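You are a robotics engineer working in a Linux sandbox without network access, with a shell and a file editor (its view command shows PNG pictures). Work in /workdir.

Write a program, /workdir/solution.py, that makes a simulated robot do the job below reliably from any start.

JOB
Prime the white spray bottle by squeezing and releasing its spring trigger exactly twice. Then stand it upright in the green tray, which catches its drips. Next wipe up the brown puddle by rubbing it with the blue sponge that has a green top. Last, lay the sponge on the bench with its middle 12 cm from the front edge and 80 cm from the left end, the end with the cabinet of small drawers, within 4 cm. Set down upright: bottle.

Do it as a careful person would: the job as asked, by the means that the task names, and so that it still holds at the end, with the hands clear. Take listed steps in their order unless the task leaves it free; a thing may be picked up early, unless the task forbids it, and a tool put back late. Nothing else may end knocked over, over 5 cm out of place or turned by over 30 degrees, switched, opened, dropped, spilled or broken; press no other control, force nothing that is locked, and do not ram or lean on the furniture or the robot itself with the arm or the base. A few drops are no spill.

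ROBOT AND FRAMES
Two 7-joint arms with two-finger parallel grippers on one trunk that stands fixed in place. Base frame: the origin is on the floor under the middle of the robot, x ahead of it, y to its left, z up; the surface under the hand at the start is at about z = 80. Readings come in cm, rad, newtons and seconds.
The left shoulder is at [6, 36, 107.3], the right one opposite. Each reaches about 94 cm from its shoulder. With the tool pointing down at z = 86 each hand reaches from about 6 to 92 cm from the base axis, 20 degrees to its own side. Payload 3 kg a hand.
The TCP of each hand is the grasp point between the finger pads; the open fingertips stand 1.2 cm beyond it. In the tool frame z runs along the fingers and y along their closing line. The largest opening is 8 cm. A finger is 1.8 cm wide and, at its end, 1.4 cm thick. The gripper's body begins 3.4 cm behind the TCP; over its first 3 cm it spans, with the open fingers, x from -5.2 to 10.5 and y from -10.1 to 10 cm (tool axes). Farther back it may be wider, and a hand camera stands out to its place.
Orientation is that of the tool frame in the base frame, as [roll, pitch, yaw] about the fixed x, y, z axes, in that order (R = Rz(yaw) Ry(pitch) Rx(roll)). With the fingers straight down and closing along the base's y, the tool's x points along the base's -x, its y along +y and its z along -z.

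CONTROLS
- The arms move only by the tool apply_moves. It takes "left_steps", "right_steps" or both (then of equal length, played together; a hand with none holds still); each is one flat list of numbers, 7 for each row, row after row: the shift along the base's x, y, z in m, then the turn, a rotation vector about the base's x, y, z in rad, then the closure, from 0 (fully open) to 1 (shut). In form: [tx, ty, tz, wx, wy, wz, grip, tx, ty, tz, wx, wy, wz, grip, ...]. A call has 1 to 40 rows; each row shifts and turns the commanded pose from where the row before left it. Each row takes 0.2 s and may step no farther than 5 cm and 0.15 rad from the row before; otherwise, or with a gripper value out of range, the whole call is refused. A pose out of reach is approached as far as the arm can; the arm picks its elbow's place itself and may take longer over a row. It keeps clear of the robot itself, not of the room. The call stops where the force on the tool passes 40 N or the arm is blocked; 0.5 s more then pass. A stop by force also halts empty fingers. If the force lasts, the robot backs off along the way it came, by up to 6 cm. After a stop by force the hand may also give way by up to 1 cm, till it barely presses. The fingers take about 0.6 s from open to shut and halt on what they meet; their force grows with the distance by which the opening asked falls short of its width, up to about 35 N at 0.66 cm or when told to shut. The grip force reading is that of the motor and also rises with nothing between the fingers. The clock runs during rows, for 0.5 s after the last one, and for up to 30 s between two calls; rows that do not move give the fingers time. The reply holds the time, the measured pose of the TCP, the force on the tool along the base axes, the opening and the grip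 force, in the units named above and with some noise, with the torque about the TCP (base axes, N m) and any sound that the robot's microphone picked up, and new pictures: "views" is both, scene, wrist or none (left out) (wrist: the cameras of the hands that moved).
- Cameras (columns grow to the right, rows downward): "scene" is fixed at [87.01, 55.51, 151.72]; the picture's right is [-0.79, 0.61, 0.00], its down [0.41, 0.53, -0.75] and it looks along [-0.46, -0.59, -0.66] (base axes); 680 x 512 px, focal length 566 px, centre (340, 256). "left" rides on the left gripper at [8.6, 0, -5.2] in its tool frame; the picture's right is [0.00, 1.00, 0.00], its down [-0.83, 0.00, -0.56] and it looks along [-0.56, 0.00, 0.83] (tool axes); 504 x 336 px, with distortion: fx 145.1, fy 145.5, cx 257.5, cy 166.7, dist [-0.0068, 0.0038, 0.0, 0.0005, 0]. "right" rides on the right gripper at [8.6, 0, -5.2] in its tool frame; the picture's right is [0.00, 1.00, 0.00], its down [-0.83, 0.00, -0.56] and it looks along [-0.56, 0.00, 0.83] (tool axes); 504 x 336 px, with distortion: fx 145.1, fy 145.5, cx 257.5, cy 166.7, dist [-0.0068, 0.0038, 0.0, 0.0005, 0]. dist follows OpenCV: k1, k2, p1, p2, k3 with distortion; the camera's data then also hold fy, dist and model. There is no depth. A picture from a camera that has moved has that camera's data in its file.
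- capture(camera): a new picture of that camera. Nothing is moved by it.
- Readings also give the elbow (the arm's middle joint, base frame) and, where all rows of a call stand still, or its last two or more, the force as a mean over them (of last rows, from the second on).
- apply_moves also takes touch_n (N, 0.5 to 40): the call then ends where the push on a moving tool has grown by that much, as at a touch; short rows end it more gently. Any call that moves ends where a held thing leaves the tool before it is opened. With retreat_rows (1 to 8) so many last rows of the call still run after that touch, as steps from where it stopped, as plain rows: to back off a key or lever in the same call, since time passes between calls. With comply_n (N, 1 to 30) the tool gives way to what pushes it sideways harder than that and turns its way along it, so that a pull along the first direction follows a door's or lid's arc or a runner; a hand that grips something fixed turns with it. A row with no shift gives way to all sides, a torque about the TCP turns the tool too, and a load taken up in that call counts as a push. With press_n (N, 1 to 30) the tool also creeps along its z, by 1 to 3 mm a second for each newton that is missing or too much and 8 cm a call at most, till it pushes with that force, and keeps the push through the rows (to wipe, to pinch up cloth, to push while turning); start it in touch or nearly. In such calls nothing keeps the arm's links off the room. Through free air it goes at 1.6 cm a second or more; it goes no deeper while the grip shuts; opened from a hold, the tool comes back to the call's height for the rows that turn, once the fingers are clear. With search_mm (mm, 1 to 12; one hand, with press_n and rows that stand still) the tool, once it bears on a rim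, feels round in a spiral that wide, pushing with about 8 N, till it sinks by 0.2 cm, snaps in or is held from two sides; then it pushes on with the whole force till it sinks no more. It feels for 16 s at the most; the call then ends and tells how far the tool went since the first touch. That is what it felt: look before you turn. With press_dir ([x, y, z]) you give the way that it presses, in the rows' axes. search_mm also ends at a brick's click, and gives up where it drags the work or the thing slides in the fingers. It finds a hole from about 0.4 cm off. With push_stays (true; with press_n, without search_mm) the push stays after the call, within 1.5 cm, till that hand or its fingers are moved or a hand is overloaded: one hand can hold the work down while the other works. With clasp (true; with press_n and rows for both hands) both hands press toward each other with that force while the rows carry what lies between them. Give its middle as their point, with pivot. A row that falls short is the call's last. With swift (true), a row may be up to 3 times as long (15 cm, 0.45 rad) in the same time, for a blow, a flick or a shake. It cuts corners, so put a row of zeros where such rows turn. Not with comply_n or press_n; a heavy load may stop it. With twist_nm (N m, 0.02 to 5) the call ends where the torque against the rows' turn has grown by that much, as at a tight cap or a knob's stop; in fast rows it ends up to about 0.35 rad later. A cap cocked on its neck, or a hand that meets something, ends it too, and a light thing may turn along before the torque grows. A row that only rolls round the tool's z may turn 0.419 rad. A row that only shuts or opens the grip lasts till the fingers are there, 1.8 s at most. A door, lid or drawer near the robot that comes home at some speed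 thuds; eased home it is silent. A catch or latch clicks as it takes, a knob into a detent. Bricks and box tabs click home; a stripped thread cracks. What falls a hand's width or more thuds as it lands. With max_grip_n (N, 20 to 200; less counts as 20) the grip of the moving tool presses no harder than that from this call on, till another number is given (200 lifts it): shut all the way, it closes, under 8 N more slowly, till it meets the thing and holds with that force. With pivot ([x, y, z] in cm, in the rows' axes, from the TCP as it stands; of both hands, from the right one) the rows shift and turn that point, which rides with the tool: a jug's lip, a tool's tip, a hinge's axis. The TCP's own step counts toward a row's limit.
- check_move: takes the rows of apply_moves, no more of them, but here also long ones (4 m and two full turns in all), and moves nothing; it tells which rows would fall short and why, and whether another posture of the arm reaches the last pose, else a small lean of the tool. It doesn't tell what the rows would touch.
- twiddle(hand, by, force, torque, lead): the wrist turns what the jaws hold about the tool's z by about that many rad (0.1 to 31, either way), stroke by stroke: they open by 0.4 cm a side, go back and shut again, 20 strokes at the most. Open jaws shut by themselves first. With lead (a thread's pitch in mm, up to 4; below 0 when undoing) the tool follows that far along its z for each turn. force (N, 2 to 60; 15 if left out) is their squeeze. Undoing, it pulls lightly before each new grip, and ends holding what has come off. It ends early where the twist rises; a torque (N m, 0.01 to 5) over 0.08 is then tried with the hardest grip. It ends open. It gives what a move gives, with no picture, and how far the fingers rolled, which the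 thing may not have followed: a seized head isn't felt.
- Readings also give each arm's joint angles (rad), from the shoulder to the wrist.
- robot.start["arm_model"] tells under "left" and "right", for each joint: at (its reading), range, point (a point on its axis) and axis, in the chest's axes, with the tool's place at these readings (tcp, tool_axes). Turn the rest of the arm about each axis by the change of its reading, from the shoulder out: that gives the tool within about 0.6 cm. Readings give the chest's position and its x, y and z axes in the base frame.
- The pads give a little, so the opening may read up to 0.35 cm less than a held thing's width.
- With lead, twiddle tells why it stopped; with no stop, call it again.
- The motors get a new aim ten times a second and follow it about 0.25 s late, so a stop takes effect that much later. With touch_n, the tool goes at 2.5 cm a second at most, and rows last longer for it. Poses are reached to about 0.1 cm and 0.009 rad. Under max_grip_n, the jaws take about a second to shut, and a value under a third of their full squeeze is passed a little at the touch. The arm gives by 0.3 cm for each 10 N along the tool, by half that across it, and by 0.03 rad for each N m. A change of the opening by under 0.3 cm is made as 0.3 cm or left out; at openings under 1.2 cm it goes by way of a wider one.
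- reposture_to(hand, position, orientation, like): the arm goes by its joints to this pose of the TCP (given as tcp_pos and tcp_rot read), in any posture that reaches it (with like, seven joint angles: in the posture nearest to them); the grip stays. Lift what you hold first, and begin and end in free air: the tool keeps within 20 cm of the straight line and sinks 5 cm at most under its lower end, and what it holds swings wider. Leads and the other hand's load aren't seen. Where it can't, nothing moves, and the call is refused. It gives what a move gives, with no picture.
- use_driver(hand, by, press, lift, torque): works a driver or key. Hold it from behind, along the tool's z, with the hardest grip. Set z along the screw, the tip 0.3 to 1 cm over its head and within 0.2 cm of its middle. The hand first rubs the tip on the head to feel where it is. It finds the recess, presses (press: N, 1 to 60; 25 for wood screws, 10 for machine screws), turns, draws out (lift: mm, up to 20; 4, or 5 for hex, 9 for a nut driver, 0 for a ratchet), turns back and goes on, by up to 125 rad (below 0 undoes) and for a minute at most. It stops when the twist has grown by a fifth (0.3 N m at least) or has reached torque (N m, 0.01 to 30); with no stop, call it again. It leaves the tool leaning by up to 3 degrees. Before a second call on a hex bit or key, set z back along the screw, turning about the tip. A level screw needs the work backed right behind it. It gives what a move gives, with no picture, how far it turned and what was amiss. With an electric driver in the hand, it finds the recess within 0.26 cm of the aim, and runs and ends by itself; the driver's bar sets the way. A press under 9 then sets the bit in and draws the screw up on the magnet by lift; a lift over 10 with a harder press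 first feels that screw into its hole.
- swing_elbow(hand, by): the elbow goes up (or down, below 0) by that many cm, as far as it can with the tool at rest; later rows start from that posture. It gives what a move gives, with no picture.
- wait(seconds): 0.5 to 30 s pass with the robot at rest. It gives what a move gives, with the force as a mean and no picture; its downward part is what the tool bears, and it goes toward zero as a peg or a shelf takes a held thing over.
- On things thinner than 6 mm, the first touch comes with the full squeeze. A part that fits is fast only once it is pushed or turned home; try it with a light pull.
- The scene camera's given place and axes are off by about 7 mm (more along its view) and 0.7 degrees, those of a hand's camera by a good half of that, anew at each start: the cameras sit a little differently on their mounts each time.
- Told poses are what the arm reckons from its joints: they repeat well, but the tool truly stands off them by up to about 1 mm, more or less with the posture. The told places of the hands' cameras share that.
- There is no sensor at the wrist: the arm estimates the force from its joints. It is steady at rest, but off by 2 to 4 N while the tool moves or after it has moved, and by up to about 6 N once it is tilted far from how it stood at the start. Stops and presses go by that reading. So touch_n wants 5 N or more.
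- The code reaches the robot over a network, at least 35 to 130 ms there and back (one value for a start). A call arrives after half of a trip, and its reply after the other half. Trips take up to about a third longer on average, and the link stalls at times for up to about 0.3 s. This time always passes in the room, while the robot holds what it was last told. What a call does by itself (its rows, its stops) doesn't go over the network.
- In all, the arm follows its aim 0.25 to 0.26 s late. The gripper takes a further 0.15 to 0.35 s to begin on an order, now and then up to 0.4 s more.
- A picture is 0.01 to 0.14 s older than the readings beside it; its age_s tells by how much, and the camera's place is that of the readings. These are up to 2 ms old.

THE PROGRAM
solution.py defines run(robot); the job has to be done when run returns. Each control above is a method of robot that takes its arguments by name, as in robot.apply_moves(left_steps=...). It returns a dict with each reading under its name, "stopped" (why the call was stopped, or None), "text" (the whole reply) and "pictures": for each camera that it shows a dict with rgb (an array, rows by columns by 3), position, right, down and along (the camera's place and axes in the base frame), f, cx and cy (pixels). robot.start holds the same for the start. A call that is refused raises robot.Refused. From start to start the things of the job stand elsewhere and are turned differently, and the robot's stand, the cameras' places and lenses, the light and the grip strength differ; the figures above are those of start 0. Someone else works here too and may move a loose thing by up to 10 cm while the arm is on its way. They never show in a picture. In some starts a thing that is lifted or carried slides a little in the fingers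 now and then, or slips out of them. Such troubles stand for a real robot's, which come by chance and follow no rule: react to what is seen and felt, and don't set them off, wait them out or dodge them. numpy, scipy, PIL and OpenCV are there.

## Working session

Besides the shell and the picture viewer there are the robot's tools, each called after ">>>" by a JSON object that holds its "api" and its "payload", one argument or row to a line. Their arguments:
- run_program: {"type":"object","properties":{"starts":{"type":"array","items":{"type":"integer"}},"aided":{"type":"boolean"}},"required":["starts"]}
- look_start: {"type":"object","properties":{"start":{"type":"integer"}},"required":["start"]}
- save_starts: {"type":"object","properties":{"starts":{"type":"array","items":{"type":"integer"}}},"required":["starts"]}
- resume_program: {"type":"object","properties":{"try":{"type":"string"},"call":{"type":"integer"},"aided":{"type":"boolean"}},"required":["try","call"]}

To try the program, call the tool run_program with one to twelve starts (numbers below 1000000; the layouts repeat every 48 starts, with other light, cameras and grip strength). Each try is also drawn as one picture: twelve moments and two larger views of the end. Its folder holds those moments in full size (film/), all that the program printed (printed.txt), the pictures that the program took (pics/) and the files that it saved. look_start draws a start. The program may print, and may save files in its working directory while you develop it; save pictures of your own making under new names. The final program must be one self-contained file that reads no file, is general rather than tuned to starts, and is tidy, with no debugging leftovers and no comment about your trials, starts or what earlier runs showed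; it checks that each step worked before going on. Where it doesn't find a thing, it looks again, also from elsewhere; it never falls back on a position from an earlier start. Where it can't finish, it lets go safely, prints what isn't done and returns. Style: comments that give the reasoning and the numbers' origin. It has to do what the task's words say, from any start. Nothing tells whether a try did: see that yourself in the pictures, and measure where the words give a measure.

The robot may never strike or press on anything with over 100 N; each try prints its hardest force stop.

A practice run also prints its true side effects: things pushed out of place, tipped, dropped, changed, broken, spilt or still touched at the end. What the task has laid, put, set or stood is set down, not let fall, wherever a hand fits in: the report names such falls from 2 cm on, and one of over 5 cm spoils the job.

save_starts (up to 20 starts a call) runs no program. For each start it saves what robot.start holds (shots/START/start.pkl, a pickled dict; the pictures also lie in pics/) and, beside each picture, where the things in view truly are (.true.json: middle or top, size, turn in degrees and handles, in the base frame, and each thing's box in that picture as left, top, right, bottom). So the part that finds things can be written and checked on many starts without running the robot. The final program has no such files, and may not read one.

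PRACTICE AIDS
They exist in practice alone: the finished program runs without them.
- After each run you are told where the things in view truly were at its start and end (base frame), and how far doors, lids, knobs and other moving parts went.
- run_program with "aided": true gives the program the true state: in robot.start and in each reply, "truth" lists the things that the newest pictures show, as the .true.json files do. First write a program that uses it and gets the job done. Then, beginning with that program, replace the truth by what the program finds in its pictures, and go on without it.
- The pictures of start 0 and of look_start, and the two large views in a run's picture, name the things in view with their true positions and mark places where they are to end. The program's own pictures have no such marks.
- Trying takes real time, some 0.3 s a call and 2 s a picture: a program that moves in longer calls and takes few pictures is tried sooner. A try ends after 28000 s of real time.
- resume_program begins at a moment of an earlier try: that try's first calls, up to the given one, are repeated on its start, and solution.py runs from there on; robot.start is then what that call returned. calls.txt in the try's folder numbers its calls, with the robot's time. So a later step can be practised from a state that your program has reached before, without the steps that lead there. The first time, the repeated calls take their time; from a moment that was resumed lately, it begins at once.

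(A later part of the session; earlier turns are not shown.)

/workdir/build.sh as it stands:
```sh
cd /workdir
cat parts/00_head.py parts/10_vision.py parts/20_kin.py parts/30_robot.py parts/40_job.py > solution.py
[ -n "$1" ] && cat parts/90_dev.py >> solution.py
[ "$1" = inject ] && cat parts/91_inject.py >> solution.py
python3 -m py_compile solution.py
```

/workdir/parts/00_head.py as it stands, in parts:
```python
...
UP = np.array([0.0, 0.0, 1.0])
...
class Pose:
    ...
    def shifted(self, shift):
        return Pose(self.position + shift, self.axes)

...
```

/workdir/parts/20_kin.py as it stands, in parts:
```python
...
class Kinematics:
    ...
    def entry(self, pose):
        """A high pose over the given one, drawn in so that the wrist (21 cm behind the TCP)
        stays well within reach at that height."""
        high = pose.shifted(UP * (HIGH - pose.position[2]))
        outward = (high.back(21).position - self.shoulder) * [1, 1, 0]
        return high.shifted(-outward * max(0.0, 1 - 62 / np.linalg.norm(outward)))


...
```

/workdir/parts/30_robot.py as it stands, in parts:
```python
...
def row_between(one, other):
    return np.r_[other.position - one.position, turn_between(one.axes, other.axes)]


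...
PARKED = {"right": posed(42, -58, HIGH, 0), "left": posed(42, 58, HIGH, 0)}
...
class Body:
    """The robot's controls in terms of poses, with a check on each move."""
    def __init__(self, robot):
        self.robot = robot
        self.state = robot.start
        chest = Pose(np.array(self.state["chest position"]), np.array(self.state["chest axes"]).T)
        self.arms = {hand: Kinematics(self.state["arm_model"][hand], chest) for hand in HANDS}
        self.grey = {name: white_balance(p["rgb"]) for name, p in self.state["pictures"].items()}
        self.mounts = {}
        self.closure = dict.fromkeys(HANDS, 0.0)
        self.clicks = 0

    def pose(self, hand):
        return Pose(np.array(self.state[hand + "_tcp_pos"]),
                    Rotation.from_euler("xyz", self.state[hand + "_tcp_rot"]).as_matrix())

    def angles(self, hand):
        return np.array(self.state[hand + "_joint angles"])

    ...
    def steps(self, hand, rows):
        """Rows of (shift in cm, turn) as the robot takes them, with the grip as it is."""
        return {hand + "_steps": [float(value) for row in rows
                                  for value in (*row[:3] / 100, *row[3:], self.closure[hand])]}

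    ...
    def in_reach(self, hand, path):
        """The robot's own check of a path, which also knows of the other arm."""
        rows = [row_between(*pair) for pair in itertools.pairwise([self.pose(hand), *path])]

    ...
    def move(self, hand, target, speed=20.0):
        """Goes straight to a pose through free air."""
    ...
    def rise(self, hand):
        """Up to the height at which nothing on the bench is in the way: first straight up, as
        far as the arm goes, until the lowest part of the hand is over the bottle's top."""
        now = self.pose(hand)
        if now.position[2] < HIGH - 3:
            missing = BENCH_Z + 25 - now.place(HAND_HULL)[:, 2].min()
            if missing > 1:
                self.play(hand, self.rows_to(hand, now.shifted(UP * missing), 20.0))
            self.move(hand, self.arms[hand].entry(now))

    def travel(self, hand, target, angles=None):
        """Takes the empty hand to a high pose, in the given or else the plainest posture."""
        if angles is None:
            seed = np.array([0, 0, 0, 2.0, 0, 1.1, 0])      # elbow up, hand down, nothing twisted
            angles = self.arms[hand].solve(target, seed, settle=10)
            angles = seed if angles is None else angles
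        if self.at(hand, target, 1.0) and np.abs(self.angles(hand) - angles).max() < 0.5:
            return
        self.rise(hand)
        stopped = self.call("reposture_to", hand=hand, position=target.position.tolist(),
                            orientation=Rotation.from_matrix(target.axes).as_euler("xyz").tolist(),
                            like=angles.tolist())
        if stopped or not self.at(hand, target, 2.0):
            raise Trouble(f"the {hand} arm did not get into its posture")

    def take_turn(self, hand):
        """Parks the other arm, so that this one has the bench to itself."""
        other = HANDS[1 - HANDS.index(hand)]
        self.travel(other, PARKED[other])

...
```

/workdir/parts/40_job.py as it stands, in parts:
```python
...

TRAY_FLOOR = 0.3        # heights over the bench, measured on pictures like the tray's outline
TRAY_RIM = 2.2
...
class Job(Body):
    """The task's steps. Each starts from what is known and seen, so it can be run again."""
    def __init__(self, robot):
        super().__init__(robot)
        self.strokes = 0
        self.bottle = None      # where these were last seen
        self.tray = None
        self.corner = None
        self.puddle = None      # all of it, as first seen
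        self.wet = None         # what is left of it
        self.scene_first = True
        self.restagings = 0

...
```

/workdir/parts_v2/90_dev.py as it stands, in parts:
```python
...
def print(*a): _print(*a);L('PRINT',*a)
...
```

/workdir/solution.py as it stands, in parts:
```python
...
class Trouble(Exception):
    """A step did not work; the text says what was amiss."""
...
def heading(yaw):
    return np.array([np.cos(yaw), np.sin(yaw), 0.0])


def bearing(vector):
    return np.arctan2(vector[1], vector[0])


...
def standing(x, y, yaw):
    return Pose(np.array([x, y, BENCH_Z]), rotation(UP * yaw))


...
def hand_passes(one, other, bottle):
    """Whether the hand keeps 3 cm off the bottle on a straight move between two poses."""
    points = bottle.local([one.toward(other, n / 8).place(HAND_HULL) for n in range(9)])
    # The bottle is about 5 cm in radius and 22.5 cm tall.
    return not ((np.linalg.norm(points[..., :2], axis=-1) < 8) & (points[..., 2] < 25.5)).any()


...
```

View /workdir/v/ends.png

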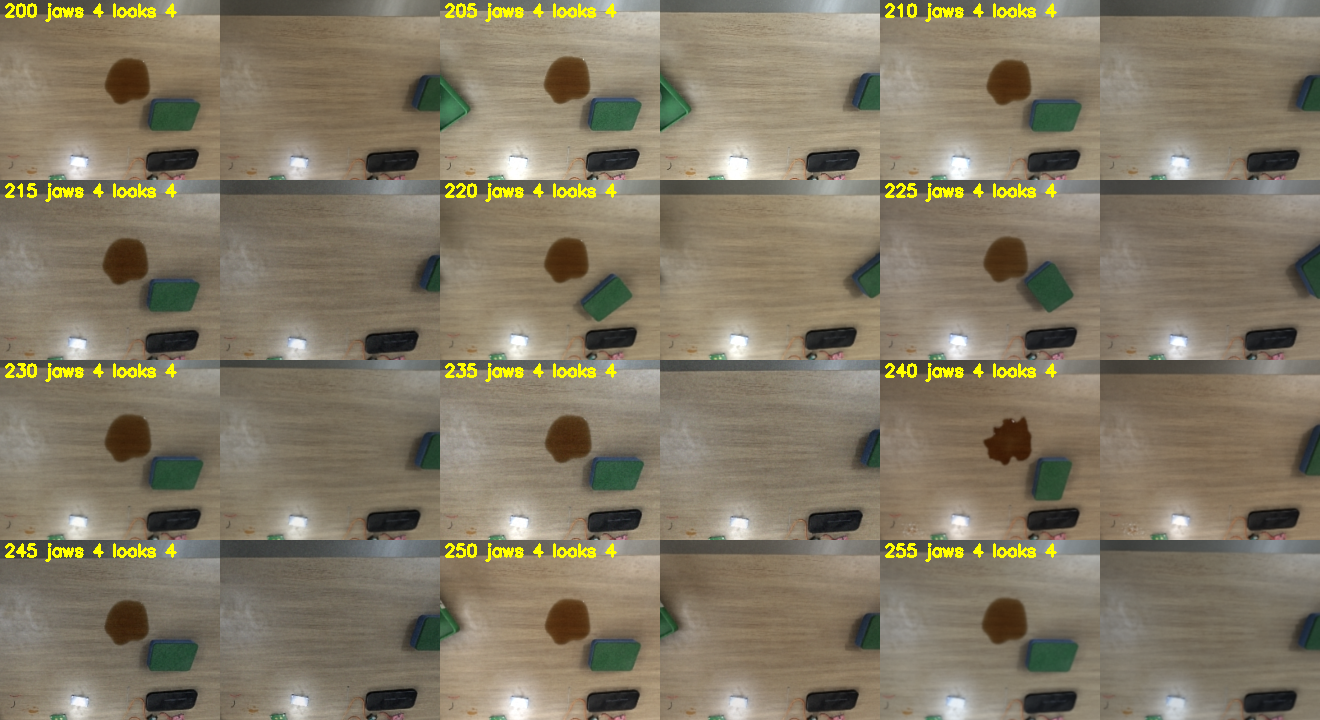

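>>> {"api": "run_program", "payload": {
  "starts": [1009,1010,1011,1012,1014,1015,1017,1019,1020,1022,1024,1025]
}}

```text
start 1009: the program ran to its end; ended at 238 s after 155 calls; force stops 0; side effects: none; picture: runs/024_start1009/film.png
truly, at the start (base frame, cm): bench cleaner bottle trigger middle [63.3, -9.3, 98.0], turned to -0.0 degrees (shut 0.0, open 20.0); bench cleaner bottle middle [64.7, -12.1, 91.2], turned -63.0 degrees; passed parts tray top [71.1, -46.8, 80.3], turned -72.0 degrees; sponge middle [72.3, 13.2, 81.6]; workbench front strip top [67.5, 15.0, 80.0], turned -90.0 degrees; passed parts tray middle [71.1, -46.8, 81.1], turned -72.0 degrees; power bank middle [86.1, 18.7, 80.7], turned -85.0 degrees; motor wire middle [92.1, 18.9, 80.3]; big speed controller middle [93.5, 22.9, 80.5], turned -63.0 degrees; motor wire middle [92.8, 19.1, 80.4]; cable tie middle [86.6, 6.5, 80.2], turned 91.0 degrees
truly, at the end (base frame, cm): bench cleaner bottle trigger middle [69.7, -43.9, 98.4], turned to -0.0 degrees (shut 0.0, open 20.0); bench cleaner bottle middle [70.6, -46.8, 91.6], turned -72.0 degrees; passed parts tray top [71.1, -46.8, 80.3], turned -72.0 degrees; sponge middle [67.1, 24.9, 81.6]; workbench front strip top [67.5, 15.0, 80.0], turned -90.0 degrees
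truly, parts that move: bench cleaner bottle trigger turns from 0 (shut) to 20 (open) degrees: -0 at the start, -0 to 20 on the way, -0 at the end
Done.

start 1010: the program ran to its end; ended at 227 s after 145 calls; force stops 0; side effects: none; picture: runs/024_start1010/film.png
truly, at the start (base frame, cm): bench cleaner bottle trigger middle [75.0, 0.6, 98.0], turned to -0.0 degrees (shut 0.0, open 20.0); bench cleaner bottle middle [72.3, 2.1, 91.2], turned 152.0 degrees; passed parts tray top [61.8, -38.6, 80.3], turned -15.0 degrees; sponge middle [68.1, 18.9, 81.6]; workbench front strip top [62.5, 20.0, 80.0], turned -90.0 degrees; passed parts tray middle [61.8, -38.6, 81.1], turned -15.0 degrees; wire offcut middle [80.0, -21.1, 80.1], turned -80.0 degrees; wire offcut middle [83.5, -23.1, 80.1], turned -30.0 degrees; soldering iron middle [92.3, -33.0, 84.0], turned -90.0 degrees; splitter board middle [81.5, -2.5, 80.4], turned -102.0 degrees; splitter board middle [89.0, -10.0, 80.4], turned -82.0 degrees; iron stand middle [93.0, -33.0, 82.5], turned -90.0 degrees; iron cord middle [89.1, -43.2, 80.8]; power bank middle [81.1, 23.7, 80.7], turned -85.0 degrees; solder reel middle [96.7, -18.9, 81.2], turned -100.0 degrees; cable tie middle [81.6, 11.5, 80.2], turned 91.0 degrees
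truly, at the end (base frame, cm): bench cleaner bottle trigger middle [65.4, -39.4, 98.4], turned to -0.0 degrees (shut 0.0, open 20.0); bench cleaner bottle middle [62.5, -38.6, 91.6], turned 165.0 degrees; passed parts tray top [61.8, -38.6, 80.3], turned -15.0 degrees; sponge middle [62.3, 29.6, 81.6]; workbench front strip top [62.5, 20.0, 80.0], turned -90.0 degrees; power bank middle [81.1, 23.7, 80.7], turned -85.0 degrees
truly, parts that move: bench cleaner bottle trigger turns from 0 (shut) to 20 (open) degrees: -0 at the start, -0 to 20 on the way, -0 at the end
While wiping up the puddle: the left hand was stopped in row 5 (left hand): the held thing left the tool; the commanded pose is now the measured one
Done.

start 1011: the program ran to its end; ended at 181 s after 125 calls; force stops 0; side effects: none; picture: runs/024_start1011/film.png
truly, at the start (base frame, cm): bench cleaner bottle trigger middle [64.5, -13.6, 98.0], turned to -0.0 degrees (shut 0.0, open 20.0); bench cleaner bottle middle [67.0, -11.8, 91.2], turned 36.0 degrees; passed parts tray top [73.0, -36.9, 80.3], turned 4.0 degrees; sponge middle [70.5, 13.9, 81.6]; workbench front strip top [67.5, 15.0, 80.0], turned -90.0 degrees; passed parts tray middle [73.0, -36.9, 81.1], turned 4.0 degrees
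truly, at the end (base frame, cm): bench cleaner bottle trigger middle [69.5, -37.1, 98.4], turned to -0.0 degrees (shut 0.0, open 20.0); bench cleaner bottle middle [72.6, -36.9, 91.6], turned 4.0 degrees; passed parts tray top [73.0, -36.9, 80.3], turned 4.0 degrees; sponge middle [67.1, 25.1, 81.6]; workbench front strip top [67.5, 15.0, 80.0], turned -90.0 degrees
truly, parts that move: bench cleaner bottle trigger turns from 0 (shut) to 20 (open) degrees: -0 at the start, -0 to 20 on the way, -0 at the end
Done.

start 1012: the program ran to its end; ended at 232 s after 152 calls; force stops 0; side effects: none; picture: runs/024_start1012/film.png
truly, at the start (base frame, cm): bench cleaner bottle trigger middle [61.9, -14.9, 98.0], turned to -0.0 degrees (shut 0.0, open 20.0); bench cleaner bottle middle [59.5, -13.0, 91.2], turned 143.0 degrees; passed parts tray top [69.6, -39.2, 80.3], turned -57.0 degrees; sponge middle [71.1, 13.6, 81.6]; workbench front strip top [67.5, 15.0, 80.0], turned -90.0 degrees; passed parts tray middle [69.6, -39.2, 81.1], turned -57.0 degrees; power bank middle [86.1, 18.7, 80.7], turned -84.0 degrees
truly, at the end (base frame, cm): bench cleaner bottle trigger middle [71.4, -41.9, 98.4], turned to -0.0 degrees (shut 0.0, open 20.0); bench cleaner bottle middle [69.8, -39.3, 91.6], turned 123.0 degrees; passed parts tray top [69.6, -39.2, 80.3], turned -57.0 degrees; sponge middle [67.2, 25.0, 81.6]; workbench front strip top [67.5, 15.0, 80.0], turned -90.0 degrees
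truly, parts that move: bench cleaner bottle trigger turns from 0 (shut) to 20 (open) degrees: -0 at the start, -0 to 20 on the way, -0 at the end
Done.

start 1014: the program ran to its end; ended at 185 s after 123 calls; force stops 0; side effects: none; picture: runs/024_start1014/film.png
truly, at the start (base frame, cm): bench cleaner bottle trigger middle [51.7, -6.9, 98.0], turned to -0.0 degrees (shut 0.0, open 20.0); bench cleaner bottle middle [54.2, -8.6, 91.2], turned -34.0 degrees; passed parts tray top [70.6, -16.7, 80.3], turned 14.0 degrees; sponge middle [68.6, 20.0, 81.6]; workbench front strip top [62.5, 20.0, 80.0], turned -90.0 degrees; power bank middle [81.1, 23.7, 80.7], turned -85.0 degrees; passed parts tray middle [70.6, -16.7, 81.1], turned 14.0 degrees; cable tie middle [81.6, 11.5, 80.2], turned 91.0 degrees; small nylon gear middle [83.0, 42.0, 80.4], turned -90.0 degrees; motor wire middle [87.1, 23.9, 80.3]; motor wire middle [87.8, 24.1, 80.4]; big speed controller middle [88.5, 27.9, 80.5], turned -63.0 degrees; number two micro servo middle [88.5, 19.8, 80.6], turned -39.0 degrees; servo lead middle [86.7, 13.7, 80.3]; signal lead middle [92.7, 26.7, 80.3]; number one micro servo middle [93.7, 20.0, 80.6], turned -40.0 degrees
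truly, at the end (base frame, cm): bench cleaner bottle trigger middle [67.2, -17.5, 98.4], turned to -0.0 degrees (shut 0.0, open 20.0); bench cleaner bottle middle [70.2, -16.8, 91.6], turned 14.0 degrees; passed parts tray top [70.6, -16.7, 80.3], turned 14.0 degrees; sponge middle [61.8, 30.5, 81.6]; workbench front strip top [62.5, 20.0, 80.0], turned -90.0 degrees; power bank middle [81.1, 23.7, 80.7], turned -85.0 degrees
truly, parts that move: bench cleaner bottle trigger turns from 0 (shut) to 20 (open) degrees: -0 at the start, -0 to 20 on the way, -0 at the end; soldering station switch turns from 0 (shut) to 24 (open) degrees: -0 at the start, -0 to -0 on the way, -0 at the end
Done.

start 1015: the program ran to its end; ended at 242 s after 150 calls; force stops 0; side effects: none; picture: runs/024_start1015/film.png
truly, at the start (base frame, cm): bench cleaner bottle trigger middle [52.5, -26.4, 98.0], turned to -0.0 degrees (shut 0.0, open 20.0); bench cleaner bottle middle [52.7, -29.5, 91.2], turned -86.0 degrees; passed parts tray top [65.6, -16.9, 80.3], turned -97.0 degrees; sponge middle [67.0, 15.0, 81.6]; workbench front strip top [62.5, 15.0, 80.0], turned -90.0 degrees; passed parts tray middle [65.6, -16.9, 81.1], turned -97.0 degrees; power bank middle [81.1, 18.7, 80.7], turned -85.0 degrees; cable tie middle [81.6, 6.5, 80.2], turned 91.0 degrees; wire offcut middle [80.0, -26.1, 80.1], turned -80.0 degrees; wire offcut middle [83.5, -28.1, 80.1], turned -30.0 degrees; soldering iron middle [92.3, -38.0, 84.0], turned -90.0 degrees; servo lead middle [86.7, 8.7, 80.3]; number two micro servo middle [88.5, 14.8, 80.6], turned -39.0 degrees; splitter board middle [81.5, -7.5, 80.4], turned -102.0 degrees; big speed controller middle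 [88.5, 22.9, 80.5], turned -63.0 degrees; iron cord middle [89.1, -48.2, 80.8]
truly, at the end (base frame, cm): bench cleaner bottle trigger middle [65.9, -13.9, 98.4], turned to -0.0 degrees (shut 0.0, open 20.0); bench cleaner bottle middle [65.6, -16.9, 91.6], turned -96.0 degrees; passed parts tray top [65.6, -16.9, 80.3], turned -97.0 degrees; sponge middle [62.2, 25.2, 81.6]; workbench front strip top [62.5, 15.0, 80.0], turned -90.0 degrees; power bank middle [81.1, 18.7, 80.7], turned -85.0 degrees
truly, parts that move: bench cleaner bottle trigger turns from 0 (shut) to 20 (open) degrees: -0 at the start, -0 to 20 on the way, -0 at the end; number two servo shaft turns from -90 (shut) to 90 (open) degrees: 20 at the start, 20 to 20 on the way, 20 at the end
Done.

start 1017: the program ran to its end; ended at 186 s after 120 calls; force stops 0; side effects: none; picture: runs/024_start1017/film.png
truly, at the start (base frame, cm): bench cleaner bottle trigger middle [71.7, -11.3, 98.0], turned to -0.0 degrees (shut 0.0, open 20.0); bench cleaner bottle middle [70.2, -14.0, 91.2], turned -119.0 degrees; passed parts tray top [66.8, -44.9, 80.3], turned -137.0 degrees; sponge middle [77.0, 20.0, 81.6]; workbench front strip top [72.5, 20.0, 80.0], turned -90.0 degrees; passed parts tray middle [66.8, -44.9, 81.1], turned -137.0 degrees; wire offcut middle [90.0, -21.1, 80.1], turned -80.0 degrees
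truly, at the end (base frame, cm): bench cleaner bottle trigger middle [69.0, -42.9, 98.4], turned to -0.0 degrees (shut 0.0, open 20.0); bench cleaner bottle middle [66.7, -45.0, 91.6], turned -137.0 degrees; passed parts tray top [66.8, -44.9, 80.3], turned -137.0 degrees; sponge middle [71.8, 29.7, 81.6]; workbench front strip top [72.5, 20.0, 80.0], turned -90.0 degrees
truly, parts that move: bench cleaner bottle trigger turns from 0 (shut) to 20 (open) degrees: -0 at the start, -0 to 20 on the way, -0 at the end; number two servo shaft turns from -90 (shut) to 90 (open) degrees: 20 at the start, 20 to 20 on the way, 20 at the end
Done.

start 1019: the program ran to its end; ended at 80 s after 84 calls; force stops 0; side effects: sponge was laid on the spill, not wiped over it; picture: runs/024_start1019/film.png
truly, at the start (base frame, cm): bench cleaner bottle trigger middle [57.6, -30.1, 98.0], turned to -0.0 degrees (shut 0.0, open 20.0); bench cleaner bottle middle [58.1, -27.1, 91.2], turned 79.0 degrees; passed parts tray top [68.1, -52.9, 80.3], turned -70.0 degrees; sponge middle [67.0, 20.0, 81.6]; workbench front strip top [62.5, 20.0, 80.0], turned -90.0 degrees; cable tie middle [81.6, 11.5, 80.2], turned 91.0 degrees; power bank middle [81.1, 23.7, 80.7], turned -84.0 degrees; servo lead middle [86.7, 13.7, 80.3]; number two micro servo middle [88.5, 19.8, 80.6], turned -39.0 degrees; splitter board middle [81.5, -2.5, 80.4], turned -102.0 degrees; big speed controller middle [88.5, 27.9, 80.5], turned -63.0 degrees; servo lead middle [93.4, 15.8, 80.4]; number one micro servo middle [93.7, 20.0, 80.6], turned -40.0 degrees; passed parts tray middle [68.1, -52.9, 81.1], turned -70.0 degrees; switch lead middle [93.4, 25.1, 80.4]; signal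 lead middle [92.7, 26.8, 80.3]
truly, at the end (base frame, cm): bench cleaner bottle trigger middle [57.3, -32.6, 98.0], turned to -0.0 degrees (shut 0.0, open 20.0); bench cleaner bottle middle [57.8, -29.6, 91.2], turned 80.0 degrees; passed parts tray top [68.1, -52.9, 80.3], turned -70.0 degrees; sponge middle [67.0, 20.0, 81.6]; workbench front strip top [62.5, 20.0, 80.0], turned -90.0 degrees; passed parts tray middle [68.1, -52.9, 81.1], turned -70.0 degrees
truly, parts that move: bench cleaner bottle trigger turns from 0 (shut) to 20 (open) degrees: -0 at the start, -0 to 20 on the way, -0 at the end
While standing the bottle in the tray: the left hand can't reach its place
While clearing the hands: the left hand can't reach its place
While standing the bottle in the tray: the left hand can't reach its place
While clearing the hands: the left hand can't reach its place
While standing the bottle in the tray: the left hand can't reach its place
While clearing the hands: the left hand can't reach its place
While standing the bottle in the tray: the left hand can't reach its place
While clearing the hands: the left hand can't reach its place
While standing the bottle in the tray: the left hand can't reach its place
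While clearing the hands: the left hand can't reach its place
While standing the bottle in the tray: the left hand can't reach its place
While clearing the hands: the left hand can't reach its place
While standing the bottle in the tray: the left hand can't reach its place
While clearing the hands: the left hand can't reach its place
While standing the bottle in the tray: the left hand can't reach its place
While clearing the hands: the left hand can't reach its place
Not done: standing the bottle in the tray; wiping up the puddle; laying the sponge in its place

start 1020: the program ran to its end; ended at 193 s after 124 calls; force stops 0; side effects: none; picture: runs/024_start1020/film.png
truly, at the start (base frame, cm): bench cleaner bottle trigger middle [76.7, -3.3, 98.0], turned to -0.0 degrees (shut 0.0, open 20.0); bench cleaner bottle middle [74.6, -5.5, 91.2], turned -134.0 degrees; passed parts tray top [66.8, -32.7, 80.3], turned 154.0 degrees; sponge middle [72.0, 25.0, 81.6]; workbench front strip top [67.5, 25.0, 80.0], turned -90.0 degrees; power bank middle [86.1, 28.7, 80.7], turned -85.0 degrees; cable tie middle [86.6, 16.5, 80.2], turned 91.0 degrees; motor wire middle [92.8, 29.1, 80.4]; servo lead middle [91.7, 18.7, 80.3]; passed parts tray middle [66.8, -32.7, 81.1], turned 154.0 degrees; number two micro servo middle [93.5, 24.8, 80.6], turned -39.0 degrees; big speed controller middle [93.5, 32.9, 80.5], turned -63.0 degrees; small nylon gear middle [88.0, 47.0, 80.4], turned -90.0 degrees; splitter board middle [86.5, 2.5, 80.4], turned -102.0 degrees; battery lead middle [97.4, 32.7, 80.2]; signal lead middle [97.7, 31.7, 80.3]
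truly, at the end (base frame, cm): bench cleaner bottle trigger middle [70.2, -34.3, 98.4], turned to -0.0 degrees (shut 0.0, open 20.0); bench cleaner bottle middle [67.5, -32.9, 91.6], turned 154.0 degrees; passed parts tray top [66.8, -32.7, 80.3], turned 154.0 degrees; sponge middle [66.9, 34.5, 81.6]; workbench front strip top [67.5, 25.0, 80.0], turned -90.0 degrees
truly, parts that move: bench cleaner bottle trigger turns from 0 (shut) to 20 (open) degrees: -0 at the start, -0 to 20 on the way, -0 at the end; number two servo shaft turns from -90 (shut) to 90 (open) degrees: 20 at the start, 20 to 20 on the way, 20 at the end
Done.

start 1022: the program ran to its end; ended at 202 s after 129 calls; force stops 0; side effects: none; picture: runs/024_start1022/film.png
truly, at the start (base frame, cm): bench cleaner bottle trigger middle [70.8, 13.8, 98.0], turned to -0.0 degrees (shut 0.0, open 20.0); bench cleaner bottle middle [70.9, 10.7, 91.2], turned -89.0 degrees; passed parts tray top [60.1, -43.3, 80.3], turned -74.0 degrees; sponge middle [67.0, 25.0, 81.6]; workbench front strip top [62.5, 25.0, 80.0], turned -90.0 degrees; passed parts tray middle [60.1, -43.3, 81.1], turned -74.0 degrees; power bank middle [81.1, 28.7, 80.7], turned -85.0 degrees; soldering iron middle [92.3, -28.0, 84.0], turned -90.0 degrees; brass standoff middle [79.7, 53.3, 80.2], turned -50.0 degrees; small nylon gear middle [83.0, 47.0, 80.4], turned -90.0 degrees; big speed controller middle [88.5, 32.9, 80.5], turned -63.0 degrees; cable tie middle [81.6, 16.5, 80.2], turned 91.0 degrees; splitter board middle [81.5, 2.5, 80.4], turned -102.0 degrees; iron cord middle [89.1, -38.2, 80.8]
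truly, at the end (base frame, cm): bench cleaner bottle trigger middle [59.1, -40.6, 98.4], turned to -0.0 degrees (shut 0.0, open 20.0); bench cleaner bottle middle [59.9, -43.5, 91.6], turned -74.0 degrees; passed parts tray top [60.1, -43.3, 80.3], turned -74.0 degrees; sponge middle [62.1, 35.2, 81.6]; workbench front strip top [62.5, 25.0, 80.0], turned -90.0 degrees
truly, parts that move: bench cleaner bottle trigger turns from 0 (shut) to 20 (open) degrees: -0 at the start, -0 to 20 on the way, -0 at the end; number two servo shaft turns from -90 (shut) to 90 (open) degrees: 20 at the start, 20 to 20 on the way, 20 at the end
Done.

start 1024: the program ran to its end; ended at 196 s after 120 calls; force stops 0; side effects: none; picture: runs/024_start1024/film.png
truly, at the start (base frame, cm): bench cleaner bottle trigger middle [82.8, -5.9, 98.0], turned to -0.0 degrees (shut 0.0, open 20.0); bench cleaner bottle middle [79.7, -6.1, 91.2], turned -177.0 degrees; passed parts tray top [72.1, -22.0, 80.3], turned 130.0 degrees; sponge middle [72.0, 25.0, 81.6]; workbench front strip top [67.5, 25.0, 80.0], turned -90.0 degrees; passed parts tray middle [72.1, -22.0, 81.1], turned 130.0 degrees
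truly, at the end (base frame, cm): bench cleaner bottle trigger middle [74.4, -24.2, 98.4], turned to -0.0 degrees (shut 0.0, open 20.0); bench cleaner bottle middle [72.5, -21.8, 91.6], turned 130.0 degrees; passed parts tray top [72.1, -22.0, 80.3], turned 130.0 degrees; sponge middle [67.1, 34.9, 81.6]; workbench front strip top [67.5, 25.0, 80.0], turned -90.0 degrees
truly, parts that move: bench cleaner bottle trigger turns from 0 (shut) to 20 (open) degrees: -0 at the start, -0 to 20 on the way, -0 at the end; soldering station switch turns from 0 (shut) to 24 (open) degrees: -0 at the start, -0 to -0 on the way, -0 at the end; heat dial turns from 0 (shut) to 270 (open) degrees: 0 at the start, 0 to 0 on the way, 0 at the end; number two servo shaft turns from -90 (shut) to 90 (open) degrees: 20 at the start, 20 to 20 on the way, 20 at the end
Done.

start 1025: the program ran to its end; ended at 217 s after 143 calls; force stops 0; side effects: none; picture: runs/024_start1025/film.png
truly, at the start (base frame, cm): bench cleaner bottle trigger middle [74.6, 1.4, 98.0], turned to -0.0 degrees (shut 0.0, open 20.0); bench cleaner bottle middle [77.3, -0.2, 91.2], turned -31.0 degrees; passed parts tray top [64.6, -27.0, 80.3], turned 67.0 degrees; sponge middle [70.6, 19.8, 81.6]; workbench front strip top [67.5, 20.0, 80.0], turned -90.0 degrees; passed parts tray middle [64.6, -27.0, 81.1], turned 67.0 degrees; soldering iron middle [97.3, -33.0, 84.0], turned -90.0 degrees; splitter board middle [86.5, -2.5, 80.4], turned -102.0 degrees; power bank middle [86.1, 23.7, 80.7], turned -85.0 degrees; splitter board middle [94.0, -10.0, 80.4], turned -82.0 degrees; iron cord middle [94.1, -43.2, 80.8]
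truly, at the end (base frame, cm): bench cleaner bottle trigger middle [63.5, -29.8, 98.4], turned to -0.0 degrees (shut 0.0, open 20.0); bench cleaner bottle middle [64.7, -27.0, 91.6], turned 67.0 degrees; passed parts tray top [64.6, -27.0, 80.3], turned 67.0 degrees; sponge middle [67.1, 30.6, 81.6]; workbench front strip top [67.5, 20.0, 80.0], turned -90.0 degrees
truly, parts that move: bench cleaner bottle trigger turns from 0 (shut) to 20 (open) degrees: -0 at the start, -0 to 20 on the way, -0 at the end
While standing the bottle in the tray: the bottle has slid in the fingers and needs a new grip
Done.
```

```bash
cd /workdir && md5sum solution.py && cat runs/024_start1019/calls.txt | sed -n 28,60p | tr '\n' ';'; echo; ls runs/024_start1019/pics | grep png | tr '\n' ' '; for f in $(ls runs/024_start1019/pics/*left.json | tail -3); do echo; echo $f; head -c 600 $f | tr -d '\n ' ; done
```

```text
2d3071179bcf99d654a217c4d016db2d  solution.py
28 35.1 s apply_moves;29 36.1 s wait;30 37.5 s apply_moves;31 37.5 s capture;32 38.8 s apply_moves;33 38.8 s capture;34 40.8 s apply_moves;35 40.9 s capture;36 42.9 s apply_moves;37 43.9 s apply_moves;38 44.6 s apply_moves;39 45.4 s apply_moves;40 46.1 s apply_moves;41 46.9 s apply_moves;42 47.7 s apply_moves;43 48.4 s apply_moves;44 49.2 s apply_moves;45 49.9 s apply_moves;46 50.7 s apply_moves;47 51.5 s apply_moves;48 52.2 s apply_moves;49 53.0 s apply_moves;50 53.7 s apply_moves;51 54.5 s apply_moves;52 55.3 s apply_moves;53 56.0 s apply_moves;54 56.8 s apply_moves;55 57.5 s apply_moves;56 58.3 s apply_moves;57 59.1 s apply_moves;58 59.8 s apply_moves;59 60.6 s apply_moves;60 61.3 s apply_moves;
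000_left.png 000_right.png 000_scene.png 004_right.png 007_left.png 008_scene.png 013_left.png 015_left.png 017_left.png 027_left.png 029_left.png 036_left.png 039_left.png 041_left.png 
runs/024_start1019/pics/036_left.json
{"position":[53.74,-29.08,105.12],"right":[-0.1533,-0.9882,-0.0033],"down":[-0.6633,0.1054,-0.7409],"along":[0.7325,-0.1114,-0.6716],"f":145.1,"cx":257.5,"cy":166.7,"fy":145.5,"dist":[-0.0068,0.0038,0.0,0.0005,0],"model":"radial","age_s":0.042}
runs/024_start1019/pics/039_left.json
{"position":[53.61,-29.52,105.25],"right":[-0.1587,-0.9873,0.0064],"down":[-0.6633,0.1018,-0.7414],"along":[0.7313,-0.1219,-0.6711],"f":145.1,"cx":257.5,"cy":166.7,"fy":145.5,"dist":[-0.0068,0.0038,0.0,0.0005,0],"model":"radial","age_s":0.036}
runs/024_start1019/pics/041_left.json
{"position":[50.67,-29.06,105.66],"right":[-0.1592,-0.9872,0.0061],"down":[-0.6633,0.1024,-0.7413],"along":[0.7312,-0.1221,-0.6712],"f":145.1,"cx":257.5,"cy":166.7,"fy":145.5,"dist":[-0.0068,0.0038,0.0,0.0005,0],"model":"radial","age_s":0.037}
```

View /workdir/runs/024_start1019/film.png

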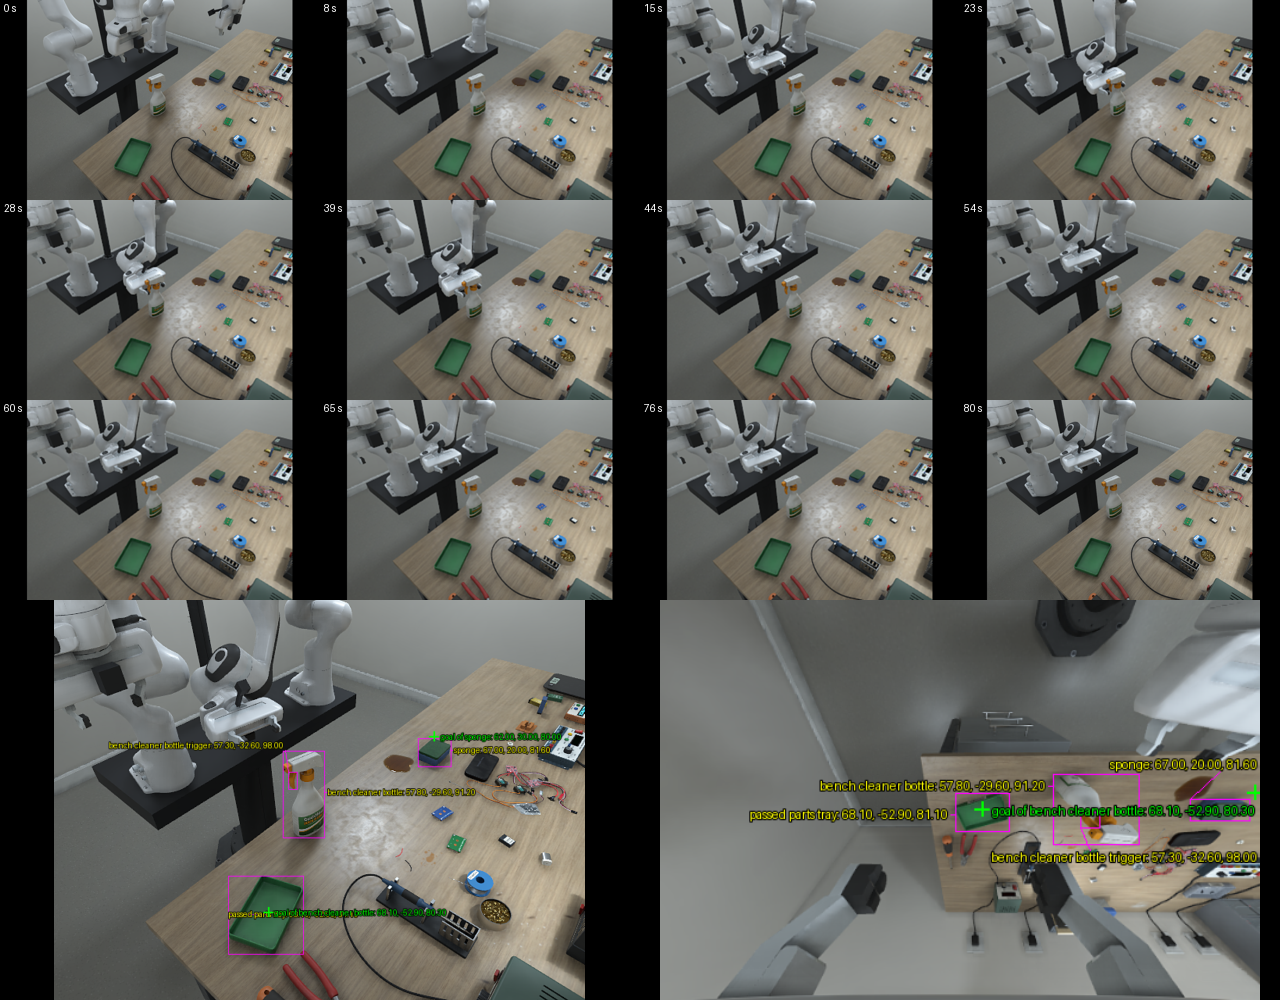

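```bash
cd /workdir && cp solution.py good_v1.py && cat parts/00_head.py parts/10_vision.py parts/20_kin.py parts/30_robot.py parts/40_job.py > solution.py && cat >> solution.py <<'EOF'

def run(robot):
    np.set_printoptions(precision=2,suppress=True,linewidth=200)
    print([k for k in robot.start])
    s=robot.start
    print(s['text'][:900])
    if 'arm_model' not in s:
        return
    if not s.get('pictures'): s['pictures']={}
    b=Body(robot)
    now=b.pose('left');print(now.position,b.angles('left'),'entry',b.arms['left'].entry(now).position)
    for t in (now.shifted(UP*8), now.shifted(UP*20), b.arms['left'].entry(now)):
        print(robot.check_move(**b.steps('left',[row_between(now,t)]))['text'][:500])
    try: b.rise('left')
    except Trouble as e: print(e)
    print(b.state['text'][:900])
    P=PARKED['left']
    try:
        r=robot.reposture_to(hand='left',position=P.position.tolist(),orientation=Rotation.from_matrix(P.axes).as_euler('xyz').tolist())
        print(r['text'][:700])
    except robot.Refused as e: print('refused',e)
EOF
```

```text
(no output)
```

>>> {"api": "resume_program", "payload": {
  "try": "024_start1019",
  "call": 36
}}

```text
start 1019: the program ran to its end; ended at 49 s after 7 calls; force stops 0; side effects: sponge was laid on the spill, not wiped over it; picture: runs/025_start1019/film.png
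truly, at the start (base frame, cm): bench cleaner bottle trigger middle [57.6, -30.1, 98.0], turned to -0.0 degrees (shut 0.0, open 20.0); bench cleaner bottle middle [58.1, -27.1, 91.2], turned 79.0 degrees; passed parts tray top [68.1, -52.9, 80.3], turned -70.0 degrees; sponge middle [67.0, 20.0, 81.6]; workbench front strip top [62.5, 20.0, 80.0], turned -90.0 degrees; cable tie middle [81.6, 11.5, 80.2], turned 91.0 degrees; power bank middle [81.1, 23.7, 80.7], turned -84.0 degrees; servo lead middle [86.7, 13.7, 80.3]; number two micro servo middle [88.5, 19.8, 80.6], turned -39.0 degrees; splitter board middle [81.5, -2.5, 80.4], turned -102.0 degrees; big speed controller middle [88.5, 27.9, 80.5], turned -63.0 degrees; servo lead middle [93.4, 15.8, 80.4]; number one micro servo middle [93.7, 20.0, 80.6], turned -40.0 degrees; passed parts tray middle [68.1, -52.9, 81.1], turned -70.0 degrees; switch lead middle [93.4, 25.1, 80.4]; signal lead middle [92.7, 26.8, 80.3]
truly, at the end (base frame, cm): bench cleaner bottle trigger middle [57.3, -32.6, 98.0], turned to -0.0 degrees (shut 0.0, open 20.0); bench cleaner bottle middle [57.8, -29.6, 91.2], turned 80.0 degrees; passed parts tray top [68.1, -52.9, 80.3], turned -70.0 degrees; sponge middle [67.0, 20.0, 81.6]; workbench front strip top [62.5, 20.0, 80.0], turned -90.0 degrees
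truly, parts that move: bench cleaner bottle trigger turns from 0 (shut) to 20 (open) degrees: -0 at the start, -0 to 20 on the way, -0 at the end
, 2.187, -0.068, 1.393, -0.485]
right_elbow: [-0.2, -35.11, 139.29]
left joints allow a turn about the tool's z of: [2.793, -2.793]
chest position: [-0.0, -0.0, 107.3]
chest axes: [[1.0, 0.0, 0.0], [0.0, 1.0, 0.0], [0.0, 0.0, 1.0]]
[ 41.81 -27.64  98.22] [ 1.25  0.59  0.02  1.77 -1.82  1.15 -0.75] entry [ 41.76 -27.45 120.  ]
left hand would fall short: row 1 (row 1: the arm would meet the other arm; short by 5.6 cm and 0.0 rad; no clear posture reaches the last pose from here; it does with the tool turned by [-0.035, -0.262, 0.0] rad about the base axes)
left hand would fall short: row 1 (row 1: the arm would meet the other arm; short by 17.7 cm and 0.0 rad; another posture of the arm reaches the last pose)
left hand would fall short: row 1 (row 1: the arm would meet the other arm; short by 19.3 cm and 0.0 rad; another posture of the arm reaches the last pose)
the left hand can't reach its place
t: 45.5
left_tcp_pos: [41.81, -27.62, 100.65]
left_tcp_rot: [3.1, -1.431, -0.119]
left_force: [-2.0, 0.9, 0.2]
left_torque: [-0.27, -0.09, -0.4]
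left_gripper_width: 8.0
left_grip_force: 0.1
left_joint angles: [1.244, 0.546, 0.019, 1.784, -1.81, 1.141, -0.791]
left_elbow: [13.4, 13.7, 129.99]
left hand out of reach, approached as far as the arm can: row 1 (row 1: the arm would meet the other arm; short by 0.7 cm and 0.0 rad)
right_tcp_pos: [42.0, -57.98, 119.97]
right_tcp_rot: [3.141, 0.0, -3.141]
right_force: [1.6, 1.2, -0.7]
right_torque: [-0.25, 0.12, -0.08]
right_gripper_width: 8.0
right_grip_force: 0.0
right_joint angles: [-0.354, -0.443, -0.157, 2.187, -0.068, 1.393, -0.485]
right_elbow: [-0.2, -35.11, 139.29]
left joints allow a turn about the tool's z of: [2.793, -2.793]
chest position: [-0.0, -0.0, 107.3]
chest axes: [[1.0, 0.0, 0.0], [0.0, 1.0, 0.0], [0.0, 0.0, 1.0]]
t: 48.7
left_tcp_pos: [42.03, 57.99, 120.02]
left_tcp_rot: [-3.14, 0.0, -3.14]
left_force: [1.2, 1.4, 2.2]
left_torque: [-0.19, 0.17, -0.18]
left_gripper_width: 8.0
left_grip_force: 0.1
left_joint angles: [0.557, -0.719, -0.808, 2.155, -0.496, 1.536, -0.089]
left_elbow: [-4.9, 49.79, 134.79]
right_tcp_pos: [42.01, -57.97, 119.97]
right_tcp_rot: [3.141, 0.0, -3.141]
right_force: [-0.1, 0.5, -0.1]
right_torque: [-0.18, -0.12, -0.19]
right_gripper_width: 8.0
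right_grip_force: 0.0
right_joint angles: [-0.354, -0.443, -0.157, 2.187, -0.068, 1.393, -0.485]
right_elbow: [-0.2, -35.11, 139.29]
chest position: [-0.0, -0.0, 107.3]
chest axes: [[1.0, 0.0002, 0.0], [-0.0002, 1.0, 0.0001], [0.0, -0.0001,
```

```bash
cd /workdir && python3 - <<'EOF'
def edit(path, pairs):
    s=open(path).read()
    for a,b in pairs:
        assert s.count(a)==1,(path,a,s.count(a))
        s=s.replace(a,b)
    open(path,'w').write(s)
edit('parts/30_robot.py',[
('''            self.move(hand, self.arms[hand].entry(now))

''','''            try:
                self.move(hand, self.arms[hand].entry(now))
            except Trouble:
                for pose in self.way_out(hand):
                    self.move(hand, pose)

    def way_out(self, hand):
        """A step aside and then up, for a hand whose straight way up is barred by the other arm
        or a joint's limit. Short steps toward its own shoulder are tried first."""
        now, arm = self.pose(hand), self.arms[hand]
        inward = bearing(arm.shoulder - now.position)
        for length, turn in itertools.product((5, 10, 15), (0, 0.8, -0.8, 1.6, -1.6, np.pi)):
            aside = now.shifted(length * heading(inward + turn))
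            path = [aside, arm.entry(aside)]
            legs = itertools.pairwise([now, *path])
            clear = not self.bottle or all(hand_passes(*leg, self.bottle) for leg in legs)
            if clear and self.in_reach(hand, path):
                return path
        raise Trouble(f"the {hand} hand is hemmed in")

'''),
('''        self.clicks = 0
''','''        self.clicks = 0
        self.bottle = None      # the one tall thing near the hands, where it was last seen
'''),
])
edit('parts/40_job.py',[
('''        self.bottle = None      # where these were last seen
        self.tray = None
''','''        self.tray = None        # where it was last seen
'''),
])
EOF
sh build.sh && cat >> solution.py <<'EOF'

def run(robot):
    np.set_printoptions(precision=2,suppress=True,linewidth=200)
    s=robot.start
    if not s.get('pictures'): s['pictures']={}
    b=Job(robot);b.bottle=standing(57.65,-30.4,np.radians(-100))
    w=b.way_out
    def ww(h):
        p=w(h);print('way out',b.pose(h).position,[q.position for q in p]);return p
    b.way_out=ww
    b.take_turn('right')
    print(b.pose('left').position)
EOF
```

```text
(no output)
```

>>> {"api": "resume_program", "payload": {
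  "try": "024_start1019",
  "call": 36
}}

```text
start 1019: the program ran to its end; ended at 52 s after 9 calls; force stops 0; side effects: sponge was laid on the spill, not wiped over it; picture: runs/026_start1019/film.png
truly, at the start (base frame, cm): bench cleaner bottle trigger middle [57.6, -30.1, 98.0], turned to -0.0 degrees (shut 0.0, open 20.0); bench cleaner bottle middle [58.1, -27.1, 91.2], turned 79.0 degrees; passed parts tray top [68.1, -52.9, 80.3], turned -70.0 degrees; sponge middle [67.0, 20.0, 81.6]; workbench front strip top [62.5, 20.0, 80.0], turned -90.0 degrees; cable tie middle [81.6, 11.5, 80.2], turned 91.0 degrees; power bank middle [81.1, 23.7, 80.7], turned -84.0 degrees; servo lead middle [86.7, 13.7, 80.3]; number two micro servo middle [88.5, 19.8, 80.6], turned -39.0 degrees; splitter board middle [81.5, -2.5, 80.4], turned -102.0 degrees; big speed controller middle [88.5, 27.9, 80.5], turned -63.0 degrees; servo lead middle [93.4, 15.8, 80.4]; number one micro servo middle [93.7, 20.0, 80.6], turned -40.0 degrees; passed parts tray middle [68.1, -52.9, 81.1], turned -70.0 degrees; switch lead middle [93.4, 25.1, 80.4]; signal lead middle [92.7, 26.8, 80.3]
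truly, at the end (base frame, cm): bench cleaner bottle trigger middle [57.3, -32.6, 98.0], turned to -0.0 degrees (shut 0.0, open 20.0); bench cleaner bottle middle [57.8, -29.6, 91.2], turned 80.0 degrees; passed parts tray top [68.1, -52.9, 80.3], turned -70.0 degrees; sponge middle [67.0, 20.0, 81.6]; workbench front strip top [62.5, 20.0, 80.0], turned -90.0 degrees
truly, parts that move: bench cleaner bottle trigger turns from 0 (shut) to 20 (open) degrees: -0 at the start, -0 to -0 on the way, -0 at the end
way out [ 41.81 -27.62 100.67] [array([ 43.23, -22.82, 100.67]), array([ 43.23, -22.82, 120.  ])]
[ 41.96  57.99 120.07]
```

```bash
cd /workdir && sh build.sh && awk 'length>100{print FILENAME":"FNR": "length}' solution.py; tail -16 solution.py; md5sum solution.py; cp solution.py good_v2.py
```

```text
                    print(f"While clearing the hands: {further}")
        return False


def run(robot):
    job = Job(robot)
    steps = [("getting ready", job.get_ready),
             ("priming the bottle", job.prime),
             ("standing the bottle in the tray", job.stand_in_tray),
             ("wiping up the puddle", job.wipe),
             ("laying the sponge in its place", job.lay_sponge)]
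    for n, (name, step) in enumerate(steps):
        if not job.attempt(name, step):
            print("Not done:", "; ".join(left for left, _ in steps[n:]))
            return
    print("Done.")
810144908a51913463529559445c523f  solution.py
```

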